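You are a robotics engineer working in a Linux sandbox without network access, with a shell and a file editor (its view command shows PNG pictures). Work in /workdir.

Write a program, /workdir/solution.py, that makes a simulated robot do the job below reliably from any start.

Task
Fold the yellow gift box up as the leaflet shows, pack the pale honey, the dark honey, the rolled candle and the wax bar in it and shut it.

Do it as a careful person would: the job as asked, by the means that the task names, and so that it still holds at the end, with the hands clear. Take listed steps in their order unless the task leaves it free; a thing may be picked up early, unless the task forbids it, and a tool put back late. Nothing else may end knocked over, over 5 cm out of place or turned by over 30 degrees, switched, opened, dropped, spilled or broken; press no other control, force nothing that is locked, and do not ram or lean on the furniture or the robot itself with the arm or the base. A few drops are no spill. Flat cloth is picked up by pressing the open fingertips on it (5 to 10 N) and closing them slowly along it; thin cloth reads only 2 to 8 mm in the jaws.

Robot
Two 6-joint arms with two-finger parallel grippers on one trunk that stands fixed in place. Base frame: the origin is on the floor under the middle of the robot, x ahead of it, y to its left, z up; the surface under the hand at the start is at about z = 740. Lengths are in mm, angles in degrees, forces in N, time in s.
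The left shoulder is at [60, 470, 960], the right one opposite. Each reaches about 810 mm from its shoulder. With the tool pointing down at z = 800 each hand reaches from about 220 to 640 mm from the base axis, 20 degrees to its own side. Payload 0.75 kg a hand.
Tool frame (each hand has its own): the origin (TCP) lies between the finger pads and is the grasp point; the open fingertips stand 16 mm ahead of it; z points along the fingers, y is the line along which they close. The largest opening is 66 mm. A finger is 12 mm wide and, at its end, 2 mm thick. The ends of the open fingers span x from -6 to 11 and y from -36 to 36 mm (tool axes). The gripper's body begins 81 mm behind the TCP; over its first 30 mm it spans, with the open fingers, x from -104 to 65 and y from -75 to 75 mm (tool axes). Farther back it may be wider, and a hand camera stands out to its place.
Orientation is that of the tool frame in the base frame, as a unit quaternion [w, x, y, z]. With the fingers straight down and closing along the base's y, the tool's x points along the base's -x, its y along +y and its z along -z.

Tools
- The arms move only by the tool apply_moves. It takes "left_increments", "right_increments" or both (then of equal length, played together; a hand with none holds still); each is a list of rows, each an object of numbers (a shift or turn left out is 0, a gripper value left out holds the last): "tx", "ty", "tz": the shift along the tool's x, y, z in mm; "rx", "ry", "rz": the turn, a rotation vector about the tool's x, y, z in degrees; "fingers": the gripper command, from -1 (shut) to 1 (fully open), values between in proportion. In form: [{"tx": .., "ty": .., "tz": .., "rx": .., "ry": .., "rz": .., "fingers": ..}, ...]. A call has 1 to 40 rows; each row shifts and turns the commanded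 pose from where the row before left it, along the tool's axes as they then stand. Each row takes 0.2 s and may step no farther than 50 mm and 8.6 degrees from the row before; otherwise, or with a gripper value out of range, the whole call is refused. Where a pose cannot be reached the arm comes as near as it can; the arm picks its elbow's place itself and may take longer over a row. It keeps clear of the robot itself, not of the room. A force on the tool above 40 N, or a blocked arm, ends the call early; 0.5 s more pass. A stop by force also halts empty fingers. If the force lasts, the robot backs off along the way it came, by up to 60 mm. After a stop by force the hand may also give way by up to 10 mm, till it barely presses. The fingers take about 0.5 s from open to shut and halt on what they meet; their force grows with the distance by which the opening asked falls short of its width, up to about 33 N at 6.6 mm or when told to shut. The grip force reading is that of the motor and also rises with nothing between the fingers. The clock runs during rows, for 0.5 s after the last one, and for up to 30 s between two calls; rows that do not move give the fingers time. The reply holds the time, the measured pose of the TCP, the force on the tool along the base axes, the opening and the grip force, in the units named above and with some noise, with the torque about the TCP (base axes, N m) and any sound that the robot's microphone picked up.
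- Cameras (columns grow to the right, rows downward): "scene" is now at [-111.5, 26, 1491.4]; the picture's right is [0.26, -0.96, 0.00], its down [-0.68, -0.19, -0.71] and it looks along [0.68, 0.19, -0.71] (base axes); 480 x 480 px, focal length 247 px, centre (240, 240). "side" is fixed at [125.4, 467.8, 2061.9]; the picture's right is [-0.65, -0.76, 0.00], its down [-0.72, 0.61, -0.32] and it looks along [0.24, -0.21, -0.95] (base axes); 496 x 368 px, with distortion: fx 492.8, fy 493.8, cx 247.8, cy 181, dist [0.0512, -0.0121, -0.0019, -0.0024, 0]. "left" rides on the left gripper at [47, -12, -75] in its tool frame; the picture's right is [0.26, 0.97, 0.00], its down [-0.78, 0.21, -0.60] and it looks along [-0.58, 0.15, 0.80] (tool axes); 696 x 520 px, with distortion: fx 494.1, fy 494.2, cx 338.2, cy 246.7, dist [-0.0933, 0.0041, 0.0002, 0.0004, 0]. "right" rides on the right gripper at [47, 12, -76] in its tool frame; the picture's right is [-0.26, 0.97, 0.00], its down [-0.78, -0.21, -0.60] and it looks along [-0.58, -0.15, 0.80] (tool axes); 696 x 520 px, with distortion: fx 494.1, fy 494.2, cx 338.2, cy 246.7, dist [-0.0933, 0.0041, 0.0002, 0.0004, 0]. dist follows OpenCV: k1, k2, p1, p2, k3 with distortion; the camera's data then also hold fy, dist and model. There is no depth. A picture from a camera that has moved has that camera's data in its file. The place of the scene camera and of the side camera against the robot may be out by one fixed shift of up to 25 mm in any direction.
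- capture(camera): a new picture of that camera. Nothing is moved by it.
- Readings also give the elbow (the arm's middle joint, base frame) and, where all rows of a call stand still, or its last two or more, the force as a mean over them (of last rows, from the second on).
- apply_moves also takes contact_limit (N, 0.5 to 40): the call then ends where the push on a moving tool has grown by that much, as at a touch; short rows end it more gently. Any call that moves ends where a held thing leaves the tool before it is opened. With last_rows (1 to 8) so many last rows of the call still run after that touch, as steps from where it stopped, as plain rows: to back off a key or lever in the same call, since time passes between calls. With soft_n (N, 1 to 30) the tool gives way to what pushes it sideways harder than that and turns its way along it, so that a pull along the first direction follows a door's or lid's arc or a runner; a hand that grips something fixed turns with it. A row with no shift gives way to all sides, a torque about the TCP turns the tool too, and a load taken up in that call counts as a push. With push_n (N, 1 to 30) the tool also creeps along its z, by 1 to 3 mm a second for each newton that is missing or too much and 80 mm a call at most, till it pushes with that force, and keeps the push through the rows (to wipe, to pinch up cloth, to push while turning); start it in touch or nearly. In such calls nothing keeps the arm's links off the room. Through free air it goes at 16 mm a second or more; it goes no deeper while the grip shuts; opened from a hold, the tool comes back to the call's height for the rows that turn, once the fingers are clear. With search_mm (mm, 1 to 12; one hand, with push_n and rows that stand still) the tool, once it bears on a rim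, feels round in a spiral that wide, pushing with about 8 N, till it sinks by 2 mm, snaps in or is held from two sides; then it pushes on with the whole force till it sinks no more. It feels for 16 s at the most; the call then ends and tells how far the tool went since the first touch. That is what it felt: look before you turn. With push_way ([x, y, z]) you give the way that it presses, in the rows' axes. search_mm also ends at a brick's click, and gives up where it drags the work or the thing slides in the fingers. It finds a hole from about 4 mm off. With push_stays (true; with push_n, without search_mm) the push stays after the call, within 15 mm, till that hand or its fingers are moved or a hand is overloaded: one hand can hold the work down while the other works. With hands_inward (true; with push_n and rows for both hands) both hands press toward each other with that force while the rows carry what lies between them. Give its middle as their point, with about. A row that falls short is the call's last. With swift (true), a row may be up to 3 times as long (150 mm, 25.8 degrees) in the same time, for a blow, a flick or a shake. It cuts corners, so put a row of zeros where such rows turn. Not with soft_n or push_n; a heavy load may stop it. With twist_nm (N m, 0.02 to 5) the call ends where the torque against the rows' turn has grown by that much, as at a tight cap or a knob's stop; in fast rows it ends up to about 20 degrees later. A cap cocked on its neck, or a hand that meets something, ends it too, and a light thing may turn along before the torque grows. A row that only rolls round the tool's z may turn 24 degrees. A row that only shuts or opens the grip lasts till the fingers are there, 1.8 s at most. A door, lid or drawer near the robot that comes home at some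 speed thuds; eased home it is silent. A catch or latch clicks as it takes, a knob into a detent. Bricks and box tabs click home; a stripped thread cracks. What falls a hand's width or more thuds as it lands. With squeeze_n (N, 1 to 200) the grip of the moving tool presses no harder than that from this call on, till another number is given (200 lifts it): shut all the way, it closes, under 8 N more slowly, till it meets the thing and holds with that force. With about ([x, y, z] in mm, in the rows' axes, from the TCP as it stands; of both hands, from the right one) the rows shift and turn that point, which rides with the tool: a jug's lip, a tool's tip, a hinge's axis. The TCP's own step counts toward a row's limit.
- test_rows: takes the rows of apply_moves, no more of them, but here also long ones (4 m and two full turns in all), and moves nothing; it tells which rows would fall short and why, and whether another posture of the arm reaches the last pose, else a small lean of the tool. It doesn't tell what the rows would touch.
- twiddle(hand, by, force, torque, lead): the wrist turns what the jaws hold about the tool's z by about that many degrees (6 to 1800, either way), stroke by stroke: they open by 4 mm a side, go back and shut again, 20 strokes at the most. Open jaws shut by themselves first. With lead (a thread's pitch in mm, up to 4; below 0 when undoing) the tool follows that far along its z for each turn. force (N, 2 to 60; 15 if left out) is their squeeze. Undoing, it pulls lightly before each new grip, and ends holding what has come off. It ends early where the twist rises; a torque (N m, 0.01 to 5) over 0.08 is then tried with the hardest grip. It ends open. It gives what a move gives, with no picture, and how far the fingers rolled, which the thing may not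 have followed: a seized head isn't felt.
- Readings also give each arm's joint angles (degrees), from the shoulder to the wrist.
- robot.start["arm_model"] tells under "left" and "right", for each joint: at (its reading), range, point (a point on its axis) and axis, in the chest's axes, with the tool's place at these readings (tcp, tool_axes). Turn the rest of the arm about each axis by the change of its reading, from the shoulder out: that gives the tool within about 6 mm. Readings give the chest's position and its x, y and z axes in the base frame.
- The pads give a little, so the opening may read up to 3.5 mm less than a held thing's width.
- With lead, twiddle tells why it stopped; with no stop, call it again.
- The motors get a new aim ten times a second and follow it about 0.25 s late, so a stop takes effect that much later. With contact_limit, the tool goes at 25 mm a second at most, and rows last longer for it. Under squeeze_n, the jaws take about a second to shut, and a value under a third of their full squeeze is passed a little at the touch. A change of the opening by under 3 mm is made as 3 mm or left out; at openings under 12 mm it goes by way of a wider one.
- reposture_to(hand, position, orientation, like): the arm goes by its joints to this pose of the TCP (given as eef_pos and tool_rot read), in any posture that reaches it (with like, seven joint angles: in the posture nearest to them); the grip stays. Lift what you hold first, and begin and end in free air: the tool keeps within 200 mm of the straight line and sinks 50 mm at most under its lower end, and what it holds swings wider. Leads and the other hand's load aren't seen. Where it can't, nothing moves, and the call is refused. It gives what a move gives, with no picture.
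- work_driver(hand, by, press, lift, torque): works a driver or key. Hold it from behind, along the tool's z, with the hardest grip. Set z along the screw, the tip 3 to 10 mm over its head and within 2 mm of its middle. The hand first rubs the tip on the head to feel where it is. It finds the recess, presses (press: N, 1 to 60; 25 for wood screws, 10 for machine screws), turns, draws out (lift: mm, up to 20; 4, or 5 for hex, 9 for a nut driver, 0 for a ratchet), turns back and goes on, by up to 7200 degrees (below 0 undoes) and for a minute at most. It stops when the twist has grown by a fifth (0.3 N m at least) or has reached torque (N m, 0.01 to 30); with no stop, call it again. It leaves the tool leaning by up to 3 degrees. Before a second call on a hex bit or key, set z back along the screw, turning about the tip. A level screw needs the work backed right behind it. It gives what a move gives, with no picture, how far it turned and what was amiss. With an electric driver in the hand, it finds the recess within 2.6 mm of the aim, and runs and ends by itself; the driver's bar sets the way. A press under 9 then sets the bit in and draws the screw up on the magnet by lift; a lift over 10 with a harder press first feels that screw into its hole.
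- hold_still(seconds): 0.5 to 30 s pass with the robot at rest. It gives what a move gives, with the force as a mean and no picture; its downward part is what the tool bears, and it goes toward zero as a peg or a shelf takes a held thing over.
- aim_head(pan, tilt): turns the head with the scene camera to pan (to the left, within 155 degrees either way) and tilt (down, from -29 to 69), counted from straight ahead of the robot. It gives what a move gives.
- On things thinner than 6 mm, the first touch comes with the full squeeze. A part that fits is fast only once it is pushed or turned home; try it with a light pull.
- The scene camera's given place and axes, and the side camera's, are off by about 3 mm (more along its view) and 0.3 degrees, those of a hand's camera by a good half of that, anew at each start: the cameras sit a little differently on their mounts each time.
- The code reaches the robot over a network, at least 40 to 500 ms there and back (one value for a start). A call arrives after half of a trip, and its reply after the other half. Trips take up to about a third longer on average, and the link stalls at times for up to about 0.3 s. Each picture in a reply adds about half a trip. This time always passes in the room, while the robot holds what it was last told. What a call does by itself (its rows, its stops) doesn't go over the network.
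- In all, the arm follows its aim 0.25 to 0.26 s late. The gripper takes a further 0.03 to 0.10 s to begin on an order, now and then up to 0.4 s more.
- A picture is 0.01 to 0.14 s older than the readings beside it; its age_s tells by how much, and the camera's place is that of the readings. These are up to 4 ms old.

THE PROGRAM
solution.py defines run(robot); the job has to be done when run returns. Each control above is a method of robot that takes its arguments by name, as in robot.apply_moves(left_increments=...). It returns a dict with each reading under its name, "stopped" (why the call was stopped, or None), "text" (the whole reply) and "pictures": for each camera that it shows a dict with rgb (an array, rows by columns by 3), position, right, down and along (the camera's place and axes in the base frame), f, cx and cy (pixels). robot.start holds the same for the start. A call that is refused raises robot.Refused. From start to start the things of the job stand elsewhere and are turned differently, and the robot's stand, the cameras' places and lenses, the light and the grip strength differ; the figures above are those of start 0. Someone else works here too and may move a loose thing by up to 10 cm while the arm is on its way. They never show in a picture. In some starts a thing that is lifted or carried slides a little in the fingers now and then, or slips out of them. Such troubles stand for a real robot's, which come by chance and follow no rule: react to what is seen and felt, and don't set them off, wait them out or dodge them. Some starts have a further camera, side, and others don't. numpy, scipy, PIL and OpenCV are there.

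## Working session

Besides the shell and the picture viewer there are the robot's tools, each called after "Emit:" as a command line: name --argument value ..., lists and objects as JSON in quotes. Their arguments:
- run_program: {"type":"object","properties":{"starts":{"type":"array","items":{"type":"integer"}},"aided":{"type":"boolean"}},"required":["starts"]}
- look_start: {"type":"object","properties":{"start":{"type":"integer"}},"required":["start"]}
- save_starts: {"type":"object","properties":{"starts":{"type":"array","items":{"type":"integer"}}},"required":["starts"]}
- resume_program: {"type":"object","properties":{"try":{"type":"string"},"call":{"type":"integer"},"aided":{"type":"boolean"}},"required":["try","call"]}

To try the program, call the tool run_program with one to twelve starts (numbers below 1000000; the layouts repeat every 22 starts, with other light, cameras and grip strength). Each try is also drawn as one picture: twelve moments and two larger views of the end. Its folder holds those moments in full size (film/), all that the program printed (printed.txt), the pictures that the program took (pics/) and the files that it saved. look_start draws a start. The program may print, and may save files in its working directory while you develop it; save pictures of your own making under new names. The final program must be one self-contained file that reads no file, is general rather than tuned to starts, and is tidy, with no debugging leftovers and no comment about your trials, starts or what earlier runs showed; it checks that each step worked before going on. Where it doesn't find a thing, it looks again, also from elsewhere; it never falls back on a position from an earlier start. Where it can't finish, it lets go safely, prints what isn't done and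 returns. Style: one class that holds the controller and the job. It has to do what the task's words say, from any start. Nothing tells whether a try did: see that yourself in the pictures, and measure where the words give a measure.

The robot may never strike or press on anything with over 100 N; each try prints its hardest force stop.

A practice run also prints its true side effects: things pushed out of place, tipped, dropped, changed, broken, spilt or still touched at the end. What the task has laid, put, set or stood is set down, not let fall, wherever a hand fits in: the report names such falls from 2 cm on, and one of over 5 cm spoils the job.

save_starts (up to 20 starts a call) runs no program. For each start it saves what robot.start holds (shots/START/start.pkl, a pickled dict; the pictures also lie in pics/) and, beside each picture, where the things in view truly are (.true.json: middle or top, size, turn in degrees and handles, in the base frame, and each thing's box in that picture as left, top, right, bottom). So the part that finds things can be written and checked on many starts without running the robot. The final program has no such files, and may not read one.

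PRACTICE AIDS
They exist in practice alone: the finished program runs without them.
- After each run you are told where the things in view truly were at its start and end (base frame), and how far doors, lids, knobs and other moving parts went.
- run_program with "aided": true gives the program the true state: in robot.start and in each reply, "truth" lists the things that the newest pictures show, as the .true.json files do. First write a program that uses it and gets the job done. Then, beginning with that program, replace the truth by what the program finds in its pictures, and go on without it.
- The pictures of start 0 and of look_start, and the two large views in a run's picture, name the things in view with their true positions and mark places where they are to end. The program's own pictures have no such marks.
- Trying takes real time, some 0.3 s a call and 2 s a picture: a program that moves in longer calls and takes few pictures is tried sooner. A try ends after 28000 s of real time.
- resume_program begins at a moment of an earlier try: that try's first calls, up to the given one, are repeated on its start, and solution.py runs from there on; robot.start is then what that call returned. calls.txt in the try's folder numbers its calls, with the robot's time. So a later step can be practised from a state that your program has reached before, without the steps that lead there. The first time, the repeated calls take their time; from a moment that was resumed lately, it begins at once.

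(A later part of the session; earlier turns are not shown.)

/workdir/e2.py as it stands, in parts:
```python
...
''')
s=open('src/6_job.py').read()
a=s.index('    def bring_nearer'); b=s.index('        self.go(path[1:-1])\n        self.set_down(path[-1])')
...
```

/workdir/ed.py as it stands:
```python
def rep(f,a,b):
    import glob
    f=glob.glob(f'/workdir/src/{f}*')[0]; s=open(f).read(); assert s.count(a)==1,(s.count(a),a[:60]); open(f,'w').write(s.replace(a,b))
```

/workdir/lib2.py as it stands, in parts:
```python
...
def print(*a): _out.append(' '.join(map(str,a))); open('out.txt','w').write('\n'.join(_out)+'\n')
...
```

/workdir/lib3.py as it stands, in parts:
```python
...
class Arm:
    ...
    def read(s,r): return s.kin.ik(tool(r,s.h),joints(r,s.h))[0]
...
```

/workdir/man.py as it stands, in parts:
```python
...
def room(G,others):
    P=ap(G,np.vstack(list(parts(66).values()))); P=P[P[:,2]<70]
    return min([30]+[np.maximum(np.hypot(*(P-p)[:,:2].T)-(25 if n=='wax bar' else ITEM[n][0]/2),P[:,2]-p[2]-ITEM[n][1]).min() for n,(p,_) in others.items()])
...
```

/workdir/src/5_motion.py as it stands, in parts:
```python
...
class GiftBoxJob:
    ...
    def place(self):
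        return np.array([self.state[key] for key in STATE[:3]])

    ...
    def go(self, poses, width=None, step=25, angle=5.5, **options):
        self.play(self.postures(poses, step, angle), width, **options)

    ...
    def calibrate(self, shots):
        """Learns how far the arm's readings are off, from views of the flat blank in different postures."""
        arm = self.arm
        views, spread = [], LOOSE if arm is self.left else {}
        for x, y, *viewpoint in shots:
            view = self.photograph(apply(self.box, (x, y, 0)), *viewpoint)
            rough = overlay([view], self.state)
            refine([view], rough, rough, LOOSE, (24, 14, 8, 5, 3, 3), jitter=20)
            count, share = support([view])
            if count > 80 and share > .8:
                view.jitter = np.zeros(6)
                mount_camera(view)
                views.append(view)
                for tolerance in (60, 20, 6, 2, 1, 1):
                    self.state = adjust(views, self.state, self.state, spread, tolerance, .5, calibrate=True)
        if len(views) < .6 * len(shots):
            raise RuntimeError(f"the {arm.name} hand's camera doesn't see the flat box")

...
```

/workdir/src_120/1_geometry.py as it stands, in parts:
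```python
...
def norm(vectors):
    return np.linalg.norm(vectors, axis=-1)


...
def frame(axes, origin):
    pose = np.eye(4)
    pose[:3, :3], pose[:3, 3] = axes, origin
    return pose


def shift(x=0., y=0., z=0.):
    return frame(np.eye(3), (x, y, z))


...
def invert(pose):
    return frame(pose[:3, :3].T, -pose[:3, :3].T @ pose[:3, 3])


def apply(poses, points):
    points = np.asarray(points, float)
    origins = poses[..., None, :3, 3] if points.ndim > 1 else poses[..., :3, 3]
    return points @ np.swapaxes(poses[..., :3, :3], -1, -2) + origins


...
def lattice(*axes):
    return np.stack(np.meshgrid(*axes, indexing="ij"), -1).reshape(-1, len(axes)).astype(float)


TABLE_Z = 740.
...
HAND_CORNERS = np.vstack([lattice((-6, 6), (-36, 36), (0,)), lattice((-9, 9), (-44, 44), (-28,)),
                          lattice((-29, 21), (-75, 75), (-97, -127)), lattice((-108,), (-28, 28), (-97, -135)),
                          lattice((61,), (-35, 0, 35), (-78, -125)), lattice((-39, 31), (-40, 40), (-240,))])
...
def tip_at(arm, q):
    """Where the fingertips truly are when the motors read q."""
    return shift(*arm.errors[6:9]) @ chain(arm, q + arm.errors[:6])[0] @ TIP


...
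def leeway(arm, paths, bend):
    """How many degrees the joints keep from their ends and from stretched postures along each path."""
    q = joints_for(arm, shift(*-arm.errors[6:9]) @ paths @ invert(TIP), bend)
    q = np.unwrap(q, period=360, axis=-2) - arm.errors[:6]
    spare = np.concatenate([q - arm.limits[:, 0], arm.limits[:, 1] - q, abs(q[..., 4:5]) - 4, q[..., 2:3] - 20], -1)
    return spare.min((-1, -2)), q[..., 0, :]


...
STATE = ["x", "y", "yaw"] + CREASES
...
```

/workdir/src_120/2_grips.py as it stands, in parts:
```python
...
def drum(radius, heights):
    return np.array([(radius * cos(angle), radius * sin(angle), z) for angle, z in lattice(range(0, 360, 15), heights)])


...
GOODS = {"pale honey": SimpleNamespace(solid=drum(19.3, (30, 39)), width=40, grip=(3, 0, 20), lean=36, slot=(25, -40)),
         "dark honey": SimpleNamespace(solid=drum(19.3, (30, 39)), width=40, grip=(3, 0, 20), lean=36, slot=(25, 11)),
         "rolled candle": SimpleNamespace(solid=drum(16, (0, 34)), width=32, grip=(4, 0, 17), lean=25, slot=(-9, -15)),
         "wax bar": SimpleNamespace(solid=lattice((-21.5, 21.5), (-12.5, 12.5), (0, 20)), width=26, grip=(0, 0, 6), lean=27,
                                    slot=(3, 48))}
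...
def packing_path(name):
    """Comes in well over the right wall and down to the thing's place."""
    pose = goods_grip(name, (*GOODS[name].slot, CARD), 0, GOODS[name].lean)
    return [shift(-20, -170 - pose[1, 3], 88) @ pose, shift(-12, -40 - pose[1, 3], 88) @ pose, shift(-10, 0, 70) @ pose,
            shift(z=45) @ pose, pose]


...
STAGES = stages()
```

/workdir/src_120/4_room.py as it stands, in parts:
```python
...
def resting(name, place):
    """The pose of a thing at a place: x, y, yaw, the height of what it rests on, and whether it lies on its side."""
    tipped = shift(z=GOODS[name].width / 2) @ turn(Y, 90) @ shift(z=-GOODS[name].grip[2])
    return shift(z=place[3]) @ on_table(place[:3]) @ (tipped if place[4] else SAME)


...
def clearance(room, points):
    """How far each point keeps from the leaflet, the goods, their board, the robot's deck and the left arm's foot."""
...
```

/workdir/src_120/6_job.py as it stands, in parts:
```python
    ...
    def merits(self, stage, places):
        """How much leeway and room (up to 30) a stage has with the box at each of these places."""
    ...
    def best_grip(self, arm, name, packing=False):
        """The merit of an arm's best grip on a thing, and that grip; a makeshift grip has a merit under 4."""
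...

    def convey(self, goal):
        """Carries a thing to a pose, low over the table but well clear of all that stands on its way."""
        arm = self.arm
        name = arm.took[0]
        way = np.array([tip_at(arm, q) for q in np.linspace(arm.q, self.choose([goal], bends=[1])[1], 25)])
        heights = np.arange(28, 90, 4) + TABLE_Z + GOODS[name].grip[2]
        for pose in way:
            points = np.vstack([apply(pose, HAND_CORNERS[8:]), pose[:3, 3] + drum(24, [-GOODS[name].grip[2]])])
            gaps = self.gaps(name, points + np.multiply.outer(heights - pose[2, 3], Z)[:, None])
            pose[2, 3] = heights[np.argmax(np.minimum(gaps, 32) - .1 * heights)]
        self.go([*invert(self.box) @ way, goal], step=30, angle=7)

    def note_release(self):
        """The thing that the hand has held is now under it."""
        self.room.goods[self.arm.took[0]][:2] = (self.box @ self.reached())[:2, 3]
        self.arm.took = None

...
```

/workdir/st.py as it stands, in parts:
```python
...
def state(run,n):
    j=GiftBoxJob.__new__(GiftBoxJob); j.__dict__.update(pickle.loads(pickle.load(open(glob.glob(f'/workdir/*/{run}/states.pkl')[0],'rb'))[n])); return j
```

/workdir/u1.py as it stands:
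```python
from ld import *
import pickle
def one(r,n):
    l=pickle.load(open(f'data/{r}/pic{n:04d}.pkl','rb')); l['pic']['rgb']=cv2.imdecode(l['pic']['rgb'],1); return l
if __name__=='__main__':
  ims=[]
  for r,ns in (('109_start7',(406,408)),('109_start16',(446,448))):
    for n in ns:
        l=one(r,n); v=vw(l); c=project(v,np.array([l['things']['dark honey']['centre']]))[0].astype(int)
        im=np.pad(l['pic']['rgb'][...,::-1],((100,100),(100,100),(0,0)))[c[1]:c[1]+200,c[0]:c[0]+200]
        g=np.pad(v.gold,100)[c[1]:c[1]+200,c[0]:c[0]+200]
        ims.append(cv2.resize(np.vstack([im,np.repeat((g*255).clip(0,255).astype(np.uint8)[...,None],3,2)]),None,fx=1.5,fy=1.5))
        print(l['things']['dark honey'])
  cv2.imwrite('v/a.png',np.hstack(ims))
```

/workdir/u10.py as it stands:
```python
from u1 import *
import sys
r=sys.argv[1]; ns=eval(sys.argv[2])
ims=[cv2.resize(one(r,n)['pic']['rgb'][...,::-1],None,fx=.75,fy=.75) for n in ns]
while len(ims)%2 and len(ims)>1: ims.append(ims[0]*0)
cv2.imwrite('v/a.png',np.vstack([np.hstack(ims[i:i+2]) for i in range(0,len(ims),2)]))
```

```bash
cd /workdir && grep -n "^def leeway" -A22 src/1_geometry.py; grep -n "^def posture_for" -A10 src/1_geometry.py; grep -n "^def blend" -A6 src/1_geometry.py; grep -n "^def tip_at" -A6 src/1_geometry.py;  grep -n "^def lattice" -A4 src/1_geometry.py; grep -n "^GOODS" -B6 -A8 src/*.py | cut -d- -f3- ; cat dryjob.txt; cat dry.py | head -70
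```

```text
199:def leeway(arm, paths, bend):
200-    """How many degrees the joints keep from their ends and from stretched postures along each path."""
201-    q = joints_for(arm, shift(*-arm.errors[6:9]) @ paths @ invert(TIP), bend)
202-    q = np.unwrap(q, period=360, axis=-2) - arm.errors[:6]
203-    spare = np.concatenate([q - arm.limits[:, 0], arm.limits[:, 1] - q, abs(q[..., 4:5]) - 4, q[..., 2:3] - 20], -1)
204-    return spare.min((-1, -2)), q[..., 0, :]
205-
206-
207-def weight_torques(arm, q):
208-    tcp, points, axes = chain(arm, q)
209-    middles = points[1:5] + (points[2:] - points[1:5]) * np.array([[.7], [.55], [.5], [.5]])
210-    middles = np.vstack([middles, apply(tcp, [-12, 0, -110])])
211-    weights = np.outer([.8, .32, .41, .12, .7], -9.81e-3 * Z)
212-    return np.array([0] + [axes[j] @ np.cross(middles[j - 1:] - points[j], weights[j - 1:]).sum(0) for j in range(1, 6)])
213-
214-
215-# ---------------------------------------------------------------- the box
216-
217-CARD = 2.8
218-
219-
220-def blank_panels():
221-    """Each panel of the flat blank: its parent, a point on its crease, the crease's direction and its outline."""
193:def posture_for(arm, pose, like):
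194-    """What the motors have to read for the fingertips to be at the pose."""
195-    tcp = shift(*-arm.errors[6:9]) @ pose @ invert(TIP)
196-    return nearest_joints(arm, tcp, like + arm.errors[:6]) - arm.errors[:6]
197-
198-
199-def leeway(arm, paths, bend):
200-    """How many degrees the joints keep from their ends and from stretched postures along each path."""
201-    q = joints_for(arm, shift(*-arm.errors[6:9]) @ paths @ invert(TIP), bend)
202-    q = np.unwrap(q, period=360, axis=-2) - arm.errors[:6]
203-    spare = np.concatenate([q - arm.limits[:, 0], arm.limits[:, 1] - q, abs(q[..., 4:5]) - 4, q[..., 2:3] - 20], -1)
98:def blend(start, goal, part):
99-    offset, rotation = difference(start, goal)
100-    return start @ nudge(offset * part, rotation * part)
101-
102-
103-def hand_pose(tip, along=-Z, jaws=Y):
104-    """The fingers point `along` and close along `jaws`."""
188:def tip_at(arm, q):
189-    """Where the fingertips truly are when the motors read q."""
190-    return shift(*arm.errors[6:9]) @ chain(arm, q + arm.errors[:6])[0] @ TIP
191-
192-
193-def posture_for(arm, pose, like):
194-    """What the motors have to read for the fingertips to be at the pose."""
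116:def lattice(*axes):
117-    return np.stack(np.meshgrid(*axes, indexing="ij"), -1).reshape(-1, len(axes)).astype(float)
118-
119-
120-TABLE_Z = 740.

def drum(radius, heights):
    return np.array([(radius * cos(angle), radius * sin(angle), z) for angle, z in lattice(range(0, 360, 15), heights)])


# Each thing's yellow part, its width, where it is gripped, how far the hand leans, and its place in the box.

         "dark honey": SimpleNamespace(solid=drum(19.3, (30, 39)), width=40, grip=(3, 0, 20), lean=36, slot=(25, 11)),
         "rolled candle": SimpleNamespace(solid=drum(16, (0, 34)), width=32, grip=(4, 0, 17), lean=25, slot=(-9, -15)),
         "wax bar": SimpleNamespace(solid=lattice((-21.5, 21.5), (-12.5, 12.5), (0, 20)), width=26, grip=(0, 0, 6), lean=27,
                                    slot=(3, 48))}


def steering_grip():
    """Both fingertips on the flat left back ear, 57 mm apart."""
class Dry(Dev):
    def survey(s):
        r=pickle.load(open('/workdir/data/rooms.pkl','rb'))[s.robot.r.lay]; s.truth(); s.low=(99,); s.pl=[]
        s.state.update(zip(STATE,r['box'])); s.room.leaflet=r['leaflet']; s.room.table=r['table']
        s.room.goods={k:np.r_[s.things[k]['centre'][:2],s.things[k]['yaw'],8,0] for k in GOODS if k in s.things}; s.room.board=board_under(s.room.goods,np.r_[np.mean(list(s.room.goods.values()),0)[:2],0]) if not r['board'] else np.r_[r['board']['centre'][:2],r['board']['yaw']]
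        for a in s.right,s.left:
            with s.using(a): s.park()
        with s.using(s.right): s.look_at_goods(list(GOODS),s.room.board); s.park()
    def snapshot(s): pass
    def reached(s): return s.aimed()
    def save(s,tag=''): pass
    def look(s): s.photograph(apply(s.box,(0,0,20)),390); s.state=s.expected; s.changes={}; s.room.goods={n:p for n,p in s.room.goods.items() if norm(p[:2]-s.place[:2])>70}
    def look_at_goods(s,w,near): [s.photograph(np.r_[near[:2],770],250+35*len(w),a) for a in(45,-45)]
    def rep(s,tag=''): s.clicked=True
    @property
    def width(s): return 38 if s.arm.fingers<-.9 and {'take','set_down'}&{f.name for f in traceback.extract_stack()} else super().width
    def better_place(s,name,grips):
        p=super().better_place(name,grips); s.pl.append('%.0f,%.0f,%.0f'%tuple(p) if (p!=s.place).any() else 'm%.0f|'%s.merits(STAGES[name],p[None])[0]); return p
    def present(s,n): super().present(n); s.pl.append('R'+n[0])
    def play(s,ps,*a,**k):
        r=SimpleNamespace(leaflet=s.room.leaflet,board=None,goods={})
        P=np.vstack([apply(tip_at(s.arm,q),HAND_CORNERS) for q in ps]); P=P[(P[:,0]>200)|(P[:,2]<950)]; c=clearance(r,P); s.low=min(s.low,(round(c.min()),s.done,P[c.argmin()].astype(int).tolist(),[f.name for f in traceback.extract_stack()][-4:-1])); super().play(ps,*a,**k)
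def say(*a): _out.append(' '.join(map(str,a)))
still_there=lambda *a:True
def job(robot):
    j=Dry(robot)
    try: j.work()
    finally: say('DRY',' '.join(j.pl),j.low,*[l for l in _out if l.startswith('FAIL')][:2],'\n')
import sys,pickle,os,runpy,json,glob
from lib3 import *
class Refused(Exception): pass
g=runpy.run_path('/workdir/solution.py')
class Mock:
    Refused=Refused; seen=0
    def __init__(s,n):
        s.start=pickle.load(open(f'/workdir/shots/{n}/start.pkl','rb')); s.st=dict(s.start); s.k={h:Kin(s.start,h) for h in('left','right')}
        s.c={h:tool(s.start,h) for h in s.k}; s.n=0; s.lay=n
        s.st['truth']=s.start['truth']=[t for f in glob.glob(f'/workdir/shots/{n}/pics/*.true.json') for t in json.load(open(f))['things']]; s.st['text']=''
    def apply_moves(s,**k):
        s.n+=1; s.st['clock']+=.8
        for h in s.k:
            for i,r in enumerate(k.get(h+'_increments',[])):
                t=[r.get(a,0) for a in('tx','ty','tz')]; w=[r.get(a,0) for a in('rx','ry','rz')]; s.st['clock']+=.2
                if np.linalg.norm(t)>50 or np.linalg.norm(w)>8.6: print('STEP',s.n,h,i,t,w)
                s.c[h]=s.c[h]@T(rv(w),t); q,e=s.k[h].ik(s.c[h],joints(s.st,h)); s.st[h+'_joint angles']=list(np.insert(q,2,0))
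                if e>0 and s.n!=s.seen: s.seen=s.n; print('REACH',s.lay,s.n,h,i,q,round(e),[f.name for f in __import__('traceback').extract_stack()][-9:-4])
                if 'fingers' in r: s.st[h+'_gripper_width']=max(2,33*(1+r['fingers']))
            M=s.c[h]; s.st[h+'_eef_pos']=list(M[:3,3]); s.st[h+'_tool_rot']=list(np.roll(Rot.from_matrix(M[:3,:3]).as_quat(),1))
        return dict(s.st)
    def reposture_to(s,hand,position,orientation,like):
        s.n+=1; s.st['clock']+=3; M=s.c[hand]=T(qR(orientation),position); s.st[hand+'_joint angles']=like; s.st[hand+'_eef_pos']=position; s.st[hand+'_tool_rot']=orientation; return dict(s.st)
    def __getattr__(s,a):
        def f(**k): s.n+=1; s.st['clock']+=k.get('seconds',0)+.4; return dict(s.st)
        return f
os.makedirs('/tmp/dry',exist_ok=True); os.chdir('/tmp/dry')
for n in eval(sys.argv[1]) if len(sys.argv)>1 else [0]:
    m=Mock(n); g['_out'].clear(); g['run'](m); print(n,'ok',m.n,round(m.st['clock']),*[l for l in g['_out'] if l.startswith(('HALT','DRY'))],end='; ')
```

```bash
cd /workdir && python3 - <<'E'
from ed import rep
rep(5,'if count > 80 and share > .8:','if count > 80 and share > .7:')
s=open('src/6_job.py').read()
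a=s.index('    def convey(self, goal):'); b=s.index('    def note_release')
s=s[:a]+'''    def low_way(self, goal, detour):
        """Poses of the base frame that carry a thing by a detour to a goal, as low as is safe, and the gaps they leave."""
        arm = self.arm
        name, hang = arm.took[0], GOODS[arm.took[0]].grip[2]
        ending = self.box @ np.array([shift(*offset) for offset in np.linspace(detour, 0, int(norm(detour) / 15) + 1)]) @ goal
        way = np.array([*(tip_at(arm, q) for q in np.linspace(arm.q, leeway(arm, ending, 1)[1], 25)), *ending[1:]])
        heights, found = np.arange(28, 90, 4) + TABLE_Z + hang, []
        for pose in way:
            points = np.vstack([apply(pose, HAND_CORNERS[8:]), pose[:3, 3] + drum(24, [-hang])])
            gaps = self.gaps(name, points + np.multiply.outer(heights - pose[2, 3], Z)[:, None])
            level = np.argmax(np.minimum(gaps, 32) - .1 * heights)
            pose[2, 3] = heights[level]
            found.append(min(gaps[level], 5 * leeway(arm, pose[None], 1)[0]))
        return way, np.array(found)

    def convey(self, goal):
        """Carries a thing to a pose, low over the table but well clear of all that stands on its way."""
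        options = [(norm(detour), *self.low_way(goal, detour)) for detour in lattice(*[range(-120, 121, 40)] * 2)]
        _, way, _ = min(options, key=lambda option: option[0] + (np.maximum(30 - option[2], 0) ** 2).sum())
        self.go([*invert(self.box) @ way, goal], step=30, angle=7)

'''+s[b:]
open('src/6_job.py','w').write(s)
E
cat > x4.py <<'E'
from st import *
def test(j,name,show=False):
    m,grip=j.best_grip(j.left,name,True)
    if m<8: return
    pose=resting(name,j.room.goods[name])@grip
    j.arm=j.left; j.arm.q=leeway(j.arm,pose[None],1)[1]; j.arm.took=name,pose
    goal=packing_path(name)[0]; t=time.time()
    options = [(norm(detour), *j.low_way(goal, detour),detour) for detour in lattice(*[range(-120, 121, 40)] * 2)]
    b=min(options, key=lambda option: option[0] + (np.maximum(30 - option[2], 0) ** 2).sum()); o=options[24]
    print(name[:4],j.place,j.room.goods[name][:2],'straight %.0f'%o[2].min(),b[3],'%.0f end %.0f'%(b[2].min(),b[2][-1]),'%.1fs'%(time.time()-t))
    if show: print(b[2],b[1][:,2,3]-740)
test(state('120_start120',477),'wax bar',1); test(state('120_start122',381),'pale honey',1)
rng=np.random.default_rng(0)
for r,n in ('120_start122',381),('120_start120',362):
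    j=state(r,n); P=lattice(range(260, 560, 20), range(160, 640, 20), range(-70, 71, 10)); P=P[j.merits(STAGES['packing'],P)>20]
    for p in P[rng.choice(len(P),14)]:
        j.state.update(zip(STATE,p)); test(j,list(GOODS)[rng.integers(4)])
E
python3 x4.py
```

```text
wax  [456.3 512.8 -36.1] [ 310.5 -104.2] straight -14 [-40. -40.] 13 end 19 0.7s
[ 61.6  75.2  87.7  99.  109.2 118.2 125.8 131.1 133.1 122.8 106.7  91.7  78.   65.7  54.8  45.   33.2  23.   19.2  19.   24.9  30.9  27.4  33.4  12.9  26.1  29.6  18.8] [34. 34. 34. 34. 34. 34. 34. 34. 34. 34. 34. 34. 34. 34. 34. 34. 34. 34. 34. 34. 34. 34. 42. 86. 66. 46. 42. 34.]
pale [459.9 360.  -57.9] [472.  -57.2] straight -25 [-40. -80.] 13 end 16 0.8s
[29.7 39.3 49.7 54.7 49.1 36.8 33.  33.3 33.9 34.7 35.7 26.1 13.5 15.  16.6 18.3 20.1 22.2 24.1 27.6 21.3 19.5 17.  13.8 18.2 25.9 34.2 34.2 23.6 15.6] [ 48.  48.  48.  48.  48.  48.  48.  48.  48.  48.  48.  48.  48.  48.  48.  48.  48.  48.  52.  60. 100. 100. 100. 100.  84.  92. 100. 100.  52.  48.]
pale [500. 420. -50.] [472.  -57.2] straight -24 [-40. -80.] 16 end 16 0.8s
pale [460. 460.  30.] [472.  -57.2] straight 16 [-40.   0.] 16 end 16 0.8s
wax  [360. 380.  40.] [ 322.5 -104.2] straight 19 [-40.   0.] 19 end 19 0.8s
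wax  [440. 420.  50.] [ 322.5 -104.2] straight 19 [0. 0.] 19 end 19 0.8s
wax  [440. 340.  70.] [ 322.5 -104.2] straight 19 [0. 0.] 19 end 19 0.8s
wax  [340. 380.  10.] [ 322.5 -104.2] straight 19 [-40.   0.] 19 end 19 0.8s
```

```bash
cd /workdir && python3 - <<'E'
from ed import rep
rep(5,'''        line = np.linspace(tip_at(arm, arm.q)[:2, 3], tip_at(arm, q)[:2, 3], 9)
        height = self.headroom if norm(line - self.place[:2]).min() < 260 else 90
''','''        height = self.safe_height([tip_at(arm, posture) for posture in np.linspace(arm.q, q, 13)])
''')
rep(5,'''        height = self.headroom if norm(target[:2] - self.place[:2]) < 200 else 90
''','')
rep(5,'''            if spare > 5 and corners[:, 2].min() > TABLE_Z + height and clearance(self.room, corners).min() > 25:
''','''            high = corners[:, 2].min() > TABLE_Z + self.safe_height([pose])
            if spare > 5 and high and clearance(self.room, corners).min() > 25:
''')
rep(5,'''    def column(self, q, height):''','''    def safe_height(self, poses):
        """How high the hand has to be at these poses of the base frame."""
        near_box = norm(apply(np.array(poses), HAND_CORNERS)[..., :2] - self.place[:2]).min() < 215
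        return self.headroom if near_box else 90

    def column(self, q, height):''')
E
python3 - <<'E'
s=open('/workdir/dryjob.txt').read()
if 'def convey' not in s:
    s=s.replace("    def present(s,n)","""    def convey(s,goal):
        o=[(norm(d),*s.low_way(goal,d)) for d in lattice(*[range(-120,121,40)]*2)]; b=min(o,key=lambda o:o[0]+(np.maximum(30-o[2],0)**2).sum()); s.pl.append('g%.0f'%b[2].min()+'*'*bool(b[0])); super().convey(goal)
    def present(s,n)""").replace("s.pl.append('%.0f,%.0f,%.0f'%tuple(p) if (p!=s.place).any() else 'm%.0f|'%s.merits(STAGES[name],p[None])[0]);","s.pl+=['%.0f,%.0f,%.0f'%tuple(p)]*(name=='packing');")
    open('/workdir/dryjob.txt','w').write(s)
E
./mk < dryjob.txt; (python3 dry.py "range(0,11)" > /tmp/d1.txt 2>&1 &) ; python3 dry.py "range(11,22)" > /tmp/d2.txt 2>&1; sleep 20; cat /tmp/d1.txt /tmp/d2.txt | cut -c1-190
```

```text
11 ok 439 1137 DRY 420,270,10 420,270,10 g34 Rp g16* g57 Rd g16* g34 Rr g22* g105 Rw g19* (24, 22, [209, -280, 848], ['present', 'take', 'go']) 
; 12 ok 426 1090 DRY 425,270,10 425,270,10 g16* g33 Rd g16* g31 Rr g22* g79 Rw g19* (29, 5, [213, 156, 852], ['fold_ear', 'approach', 'go']) 
; 13 ok 380 972 DRY 460,390,28 460,390,28 g16* g16* g22* g19* (19, 30, [204, 268, 840], ['g', 'fold_tuck', 'go']) 
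; 14 ok 390 1002 DRY 465,405,30 465,405,30 g16* g16* g22 g19* (17, 2, [202, 607, 836], ['raise_wall', 'swing_wall', 'go']) 
; 15 ok 399 1029 DRY 415,390,28 415,390,28 g16* g16* g30 Rr g22 g80 Rw g19 (10, 2, [614, 373, 863], ['swing_wall', 'approach', 'travel']) 
; 16 ok 427 1098 DRY 420,270,10 420,270,10 g30 Rp g16* g28 Rd g16* g22* g55 Rw g19* (17, 20, [198, 29, 849], ['pack', 'take', 'go']) 
; 17 ok 420 1078 DRY 425,270,10 425,270,10 g11* g29 Rd g16* g31 Rr g22* g105 Rw g19* (29, 5, [213, 156, 852], ['fold_ear', 'approach', 'go']) 
; 18 ok 421 1084 DRY 420,270,10 420,270,10 g16* g56 Rd g16* g30 Rr g22 g70 Rw g19* (26, 23, [210, 29, 856], ['pack', 'take', 'go']) 
; 19 ok 415 1070 DRY 445,415,32 445,415,32 g16* g16* g30 Rr g22 g57 Rw g19 (19, 30, [204, 273, 840], ['g', 'fold_tuck', 'go']) 
; Traceback (most recent call last):
  File "/workdir/dry.py", line 29, in <module>
    m=Mock(n); g['_out'].clear(); g['run'](m); print(n,'ok',m.n,round(m.st['clock']),*[l for l in g['_out'] if l.startswith(('HALT','DRY'))],end='; ')
  File "/workdir/dry.py", line 8, in __init__
    s.start=pickle.load(open(f'/workdir/shots/{n}/start.pkl','rb')); s.st=dict(s.start); s.k={h:Kin(s.start,h) for h in('left','right')}
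                        ~~~~^^^^^^^^^^^^^^^^^^^^^^^^^^^^^^^^^^^^^^
FileNotFoundError: [Errno 2] No such file or directory: '/workdir/shots/20/start.pkl'
```

```bash
cd /workdir && sleep 15; cut -c1-170 /tmp/d1.txt; printf 'ATTEMPTS=1\ndef job(robot): Dev(robot).work(0,0)\n' | ./mk
```

```text
(no output)
```

Emit:
run_program --starts '[124]' --aided true

```text
start 124: the program ran to its end; ended at 70 s after 38 calls; force stops 0; side effects: none; picture: runs/122_start124/film.png
truly, at the start (base frame, mm): yellow gift box middle [303.0, 407.0, 741.0], turned -73.0 degrees; pale honey middle [386.0, -12.0, 767.0], turned 152.0 degrees; yellow gift box inside top [307.0, 408.0, 743.0], turned -73.0 degrees; dark honey middle [315.0, 25.0, 767.0], turned 152.0 degrees; rolled candle middle [433.0, 76.0, 765.0], turned 152.0 degrees; wax bar middle [362.0, 113.0, 758.0], turned -118.0 degrees; yellow gift box back wall middle [387.0, 433.0, 741.0], turned to -0.0 degrees (shut 90.0, open 0.0); yellow gift box right back ear middle [420.0, 323.0, 741.0], turned to 0.0 degrees (shut 90.0, open 0.0); yellow gift box right outer wall middle [340.0, 288.0, 741.0], turned to -0.0 degrees (shut 90.0, open 0.0); yellow gift box lid middle [470.0, 459.0, 741.0], turned to -0.0 degrees (shut 90.0, open 0.0); yellow gift box right lid wing middle [501.0, 358.0, 741.0], turned to 0.0 degrees (shut 90.0, open 0.0); yellow gift box left back ear middle [352.0, 543.0, 741.0], turned to 0.0 degrees (shut 90.0, open 0.0); yellow gift box right wall top middle [350.0, 254.0, 741.0], turned to 0.0 degrees (shut 90.0, open 0.0); yellow gift box front wall middle [219.0, 382.0, 741.0], turned to 0.0 degrees (shut 90.0, open 0.0); yellow gift box left outer wall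 middle [266.0, 527.0, 741.0], turned to -0.0 degrees (shut 90.0, open 0.0); yellow gift box right front ear middle [254.0, 272.0, 741.0], turned to -0.0 degrees (shut 90.0, open 0.0)
truly, at the end (base frame, mm): yellow gift box middle [303.0, 407.0, 741.0], turned -73.0 degrees; pale honey middle [386.0, -12.0, 767.0], turned 152.0 degrees; yellow gift box inside top [307.0, 408.0, 743.0], turned -73.0 degrees; dark honey middle [315.0, 25.0, 767.0], turned 152.0 degrees; rolled candle middle [433.0, 76.0, 765.0], turned 152.0 degrees; wax bar middle [362.0, 113.0, 758.0], turned -118.0 degrees; yellow gift box left back ear middle [352.0, 543.0, 741.0], turned to 0.0 degrees (shut 90.0, open 0.0); yellow gift box back wall middle [387.0, 433.0, 741.0], turned to -0.0 degrees (shut 90.0, open 0.0); yellow gift box left lid wing middle [439.0, 559.0, 741.0], turned to 0.0 degrees (shut 90.0, open 0.0); yellow gift box left outer wall middle [266.0, 527.0, 741.0], turned to -0.0 degrees (shut 90.0, open 0.0); yellow gift box lid middle [470.0, 459.0, 741.0], turned to -0.0 degrees (shut 90.0, open 0.0); yellow gift box left wall top middle [256.0, 560.0, 741.0], turned to 0.0 degrees (shut 90.0, open 0.0); yellow gift box left inner wall middle [246.0, 593.0, 741.0], turned to 0.0 degrees (shut 90.0, open 0.0); yellow gift box tuck flap middle [549.0, 483.0, 741.0], turned to -0.0 degrees (shut 90.0, open 0.0); yellow gift box left front ear middle [186.0, 492.0, 741.0], turned to -0.0 degrees (shut 90.0, open 0.0); yellow gift box right back ear middle [420.0, 323.0, 741.0], turned to 0.0 degrees (shut 90.0, open 0.0)
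truly, parts that move: yellow gift box back wall turns from 90 (shut) to 0 (open) degrees: -0 at the start, -0 to -0 on the way, -0 at the end; yellow gift box right back ear turns from 90 (shut) to 0 (open) degrees: 0 at the start, 0 to 0 on the way, 0 at the end; yellow gift box right outer wall turns from 90 (shut) to 0 (open) degrees: -0 at the start, -0 to -0 on the way, -0 at the end; yellow gift box lid turns from 90 (shut) to 0 (open) degrees: -0 at the start, -0 to -0 on the way, -0 at the end; yellow gift box right lid wing turns from 90 (shut) to 0 (open) degrees: 0 at the start, 0 to 0 on the way, 0 at the end; yellow gift box left back ear turns from 90 (shut) to 0 (open) degrees: 0 at the start, 0 to 0 on the way, 0 at the end; yellow gift box right wall top turns from 90 (shut) to 0 (open) degrees: 0 at the start, 0 to 0 on the way, 0 at the end; yellow gift box front wall turns from 90 (shut) to 0 (open) degrees: 0 at the start, 0 to 0 on the way, 0 at the end
```

```bash
cd /workdir && ./keep 122; tail -5 data/122_start124/out.txt | cut -c1-300; cut -c1-170 /tmp/d1.txt; python3 u10.py 122_start124 "[35,37]"
```

```text
34 travel [ -79 -516  273] e [ 1.5 -0.1 -1.5] F [11  6  3] w 66.1 box[1 0 1]-0/0 
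36 travel [-195 -388  273] e [ 1.1 -1.2  0.3] F [-1 -2 -3] w 66.1 box[1 0 1]-0/0 
GOODS right pale [383.  -16.2 -46.5   8.    0. ] d[-3.  -4.2] dark [312.8  20.2 -33.    8.    0. ] d[-2.2 -4.8] roll [428.8  71.5  29.5   8.    0. ] d[-4.2 -4.5] wax  [359.  107.8  62.    8.    0. ] d[-3.  -5.2]
38 travel [-191 -817  300] e [2.2 2.1 0.2] F [10 -1  2] w 66.1 box[1 0 1]-0/0 
#38 END t=70 235
0 ok 426 1093 DRY 420,270,10 420,270,10 g31 Rp g16* g16* g29 Rr g22* g93 Rw g19* (17, 20, [198, 14, 849], ['pack', 'take', 'go']) 
; 1 ok 428 1099 DRY 425,270,10 425,270,10 g34 Rp g16* g16* g29 Rr g22* g9* Rw g19* (26, 23, [210, -111, 845], ['convey', 'convey', 'go']) 
; 2 ok 405 1046 DRY 460,390,28 460,390,28 g16* g16* g32 Rr g22 g32 Rw g19* (19, 30, [204, 268, 840], ['g', 'fold_tuck', 'go']) 
; 3 ok 380 975 DRY 445,335,20 445,335,20 g16* g16* g22 g19 (23, 23, [208, -16, 839], ['pack', 'take', 'go']) 
; 4 ok 409 1043 DRY 425,270,10 425,270,10 g16* g16* g36 Rr g22* g51 Rw g19* (29, 5, [213, 156, 852], ['fold_ear', 'approach', 'go']) 
; 5 ok 414 1063 DRY 420,270,10 420,270,10 g16* g16* g37 Rr g22* g54 Rw g19* (17, 23, [198, -35, 850], ['pack', 'take', 'travel']) 
; 6 ok 383 981 DRY 455,390,28 455,390,28 g16* g16* g22* g19* (19, 30, [204, 273, 840], ['g', 'fold_tuck', 'go']) 
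; 7 ok 414 1060 DRY 420,270,10 420,270,10 g16* g16* g29 Rr g22* g83 Rw g19* (29, 5, [213, 156, 852], ['fold_ear', 'approach', 'go']) 
; 8 ok 420 1082 DRY 420,270,10 420,270,10 g30 Rp g16* g16* g30 Rr g22* g55 Rw g19* (13, 21, [198, -94, 834], ['pack', 'take', 'go']) 
; 9 ok 439 1131 DRY 430,270,10 430,270,10 g29 Rp g16* g33 Rd g16* g34 Rr g22* g78 Rw g19* (29, 5, [213, 156, 852], ['fold_ear', 'approach', 'go']) 
; 10 ok 427 1097 DRY 425,270,10 425,270,10 g32 Rp g16* g31 Rd g16* g29 Rr g22 g19* (29, 5, [213, 156, 852], ['fold_ear', 'approach', 'go']) 
; 
```

View /workdir/v/a.png

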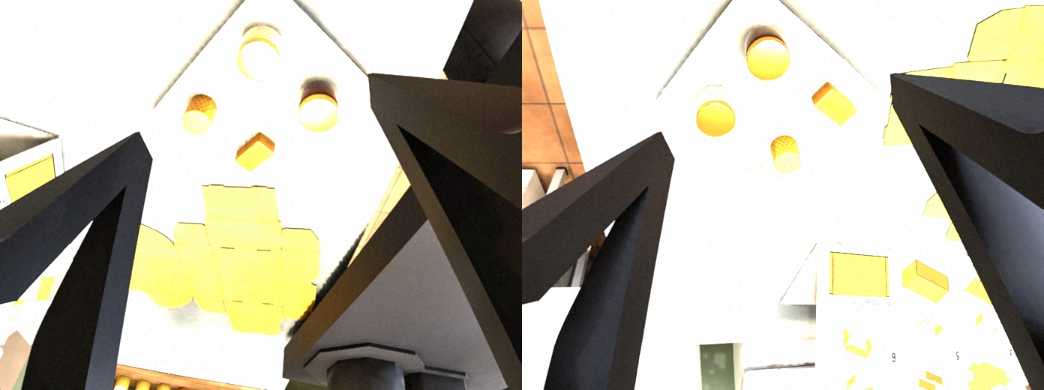

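```bash
cd /workdir && printf "ATTEMPTS=2\ndef job(robot): Dev(robot,'120_start122',381).work(20,23)\n" | ./mk
```

```text
(no output)
```

Emit:
resume_program --try "120_start122" --call 381 --aided true

```text
start 122: the program ran to its end; ended at 931 s after 37 calls; force stops 0; side effects: none; picture: runs/123_start122/film.png
truly, at the start (base frame, mm): yellow gift box middle [378.0, 288.0, 741.0], turned -119.0 degrees; pale honey middle [481.0, -50.0, 767.0], turned -45.0 degrees; yellow gift box inside top [381.0, 286.0, 743.0], turned -119.0 degrees; dark honey middle [538.0, -107.0, 767.0], turned -45.0 degrees; rolled candle middle [410.0, -120.0, 765.0], turned -45.0 degrees; wax bar middle [466.0, -177.0, 758.0], turned 45.0 degrees; yellow gift box right outer wall middle [317.0, 179.0, 741.0], turned to -0.0 degrees (shut 90.0, open 0.0); yellow gift box right back ear middle [398.0, 146.0, 741.0], turned to 0.0 degrees (shut 90.0, open 0.0); honey gift fittings board middle [474.0, -113.0, 744.0], turned -45.0 degrees; yellow gift box right wall top middle [300.0, 149.0, 741.0], turned to 0.0 degrees (shut 90.0, open 0.0); yellow gift box back wall middle [455.0, 246.0, 741.0], turned to -0.0 degrees (shut 90.0, open 0.0); yellow gift box right inner wall middle [283.0, 119.0, 741.0], turned to 0.0 degrees (shut 90.0, open 0.0); yellow gift box right front ear middle [246.0, 230.0, 741.0], turned to -0.0 degrees (shut 90.0, open 0.0); yellow gift box front wall middle [301.0, 331.0, 741.0], turned to 0.0 degrees (shut 90.0, open 0.0); yellow gift box right lid wing middle [479.0, 112.0, 741.0], turned to 0.0 degrees (shut 90.0, open 0.0); yellow gift box lid middle [530.0, 204.0, 741.0], turned to -0.0 degrees (shut 90.0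, open 0.0)
truly, at the end (base frame, mm): yellow gift box middle [554.0, 521.0, 741.0], turned -151.0 degrees; pale honey middle [438.0, 321.0, 759.0], turned -49.0 degrees; yellow gift box inside top [556.0, 518.0, 743.0], turned -151.0 degrees; dark honey middle [538.0, -107.0, 767.0], turned -45.0 degrees; rolled candle middle [410.0, -120.0, 765.0], turned -45.0 degrees; wax bar middle [466.0, -177.0, 758.0], turned 45.0 degrees; yellow gift box right lid wing middle [506.0, 393.0, 856.0], turned to -0.1 degrees (shut 90.0, open 0.0); yellow gift box right inner wall middle [391.0, 429.0, 778.0], turned to 0.5 degrees (shut 90.0, open 0.0); yellow gift box tuck flap middle [608.0, 425.0, 935.0], turned to 0.0 degrees (shut 90.0, open 0.0); yellow gift box right wall top middle [419.0, 445.0, 765.0], turned to 0.3 degrees (shut 90.0, open 0.0); yellow gift box right front ear middle [450.0, 506.0, 775.0], turned to 70.6 degrees (shut 90.0, open 0.0); yellow gift box right back ear middle [491.0, 438.0, 777.0], turned to 75.5 degrees (shut 90.0, open 0.0); yellow gift box lid middle [598.0, 445.0, 855.0], turned to -0.2 degrees (shut 90.0, open 0.0); yellow gift box right outer wall middle [447.0, 461.0, 753.0], turned to 21.1 degrees (shut 90.0, open 0.0)
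truly, parts that move: yellow gift box right outer wall turns from 90 (shut) to 0 (open) degrees: -0 at the start, -0 to 74.9 on the way, 21.1 at the end; yellow gift box right back ear turns from 90 (shut) to 0 (open) degrees: 0 at the start, -12.9 to 131.9 on the way, 75.5 at the end; yellow gift box right wall top turns from 90 (shut) to 0 (open) degrees: 0 at the start, 0 to 1.2 on the way, 0.3 at the end; yellow gift box back wall turns from 90 (shut) to 0 (open) degrees: -0 at the start, -0 to 148 on the way, 74.6 at the end; yellow gift box right inner wall turns from 90 (shut) to 0 (open) degrees: 0 at the start, -0.2 to 1 on the way, 0.5 at the end; yellow gift box right front ear turns from 90 (shut) to 0 (open) degrees: -0 at the start, -11.4 to 153.5 on the way, 70.6 at the end; yellow gift box front wall turns from 90 (shut) to 0 (open) degrees: 0 at the start, 0 to 147.4 on the way, 80.7 at the end; yellow gift box right lid wing turns from 90 (shut) to 0 (open) degrees: 0 at the start, -0.1 to 1.5 on the way, -0.1 at the end
```

```bash
cd /workdir && ls -t runs | head -2; d=$(ls -td runs/* | head -1); grep -E "convey|FAIL|HALT|^#" $d/out.txt | sed 's/  */ /g' | cut -c1-120
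```

```text
123_start122
122_start124
#381 step20 pack['pale honey'] t=854
392 convey [ 8 -170 111] e [-24.1 -49.7 -9.7] F [-4 -2 -1] w 37.2 box[-61 -16 2]-31/0 bw=82 fw=81
393 convey [ 8 -170 111] e [-1. -0.6 -3.1] F [ 2 0 -5] w 37.2 box[-44 37 1]-25/0 bw=79
FAIL pack ('pale honey',) the box isn't seen as it should be
HALT the box isn't seen as it should be
```

```bash
cd /workdir && python3 - <<'E'
s=open('slipfull.txt').read()
s=s.replace("    def look_at_goods","""    def merits(s,st,places):
        m=super().merits(st,places)
        if st is STAGES['packing'] and len(places)<=200 and int(s.robot.start['left_eef_pos'][0]*10)%2: m=np.where(places[:,2]>-35,np.minimum(m,8),m)
        return m
    def look_at_goods""")
open('slipyaw.txt','w').write(s)
E
./mk < slipyaw.txt; rm -rf src_124; cp -r src src_124
```

```text
(no output)
```

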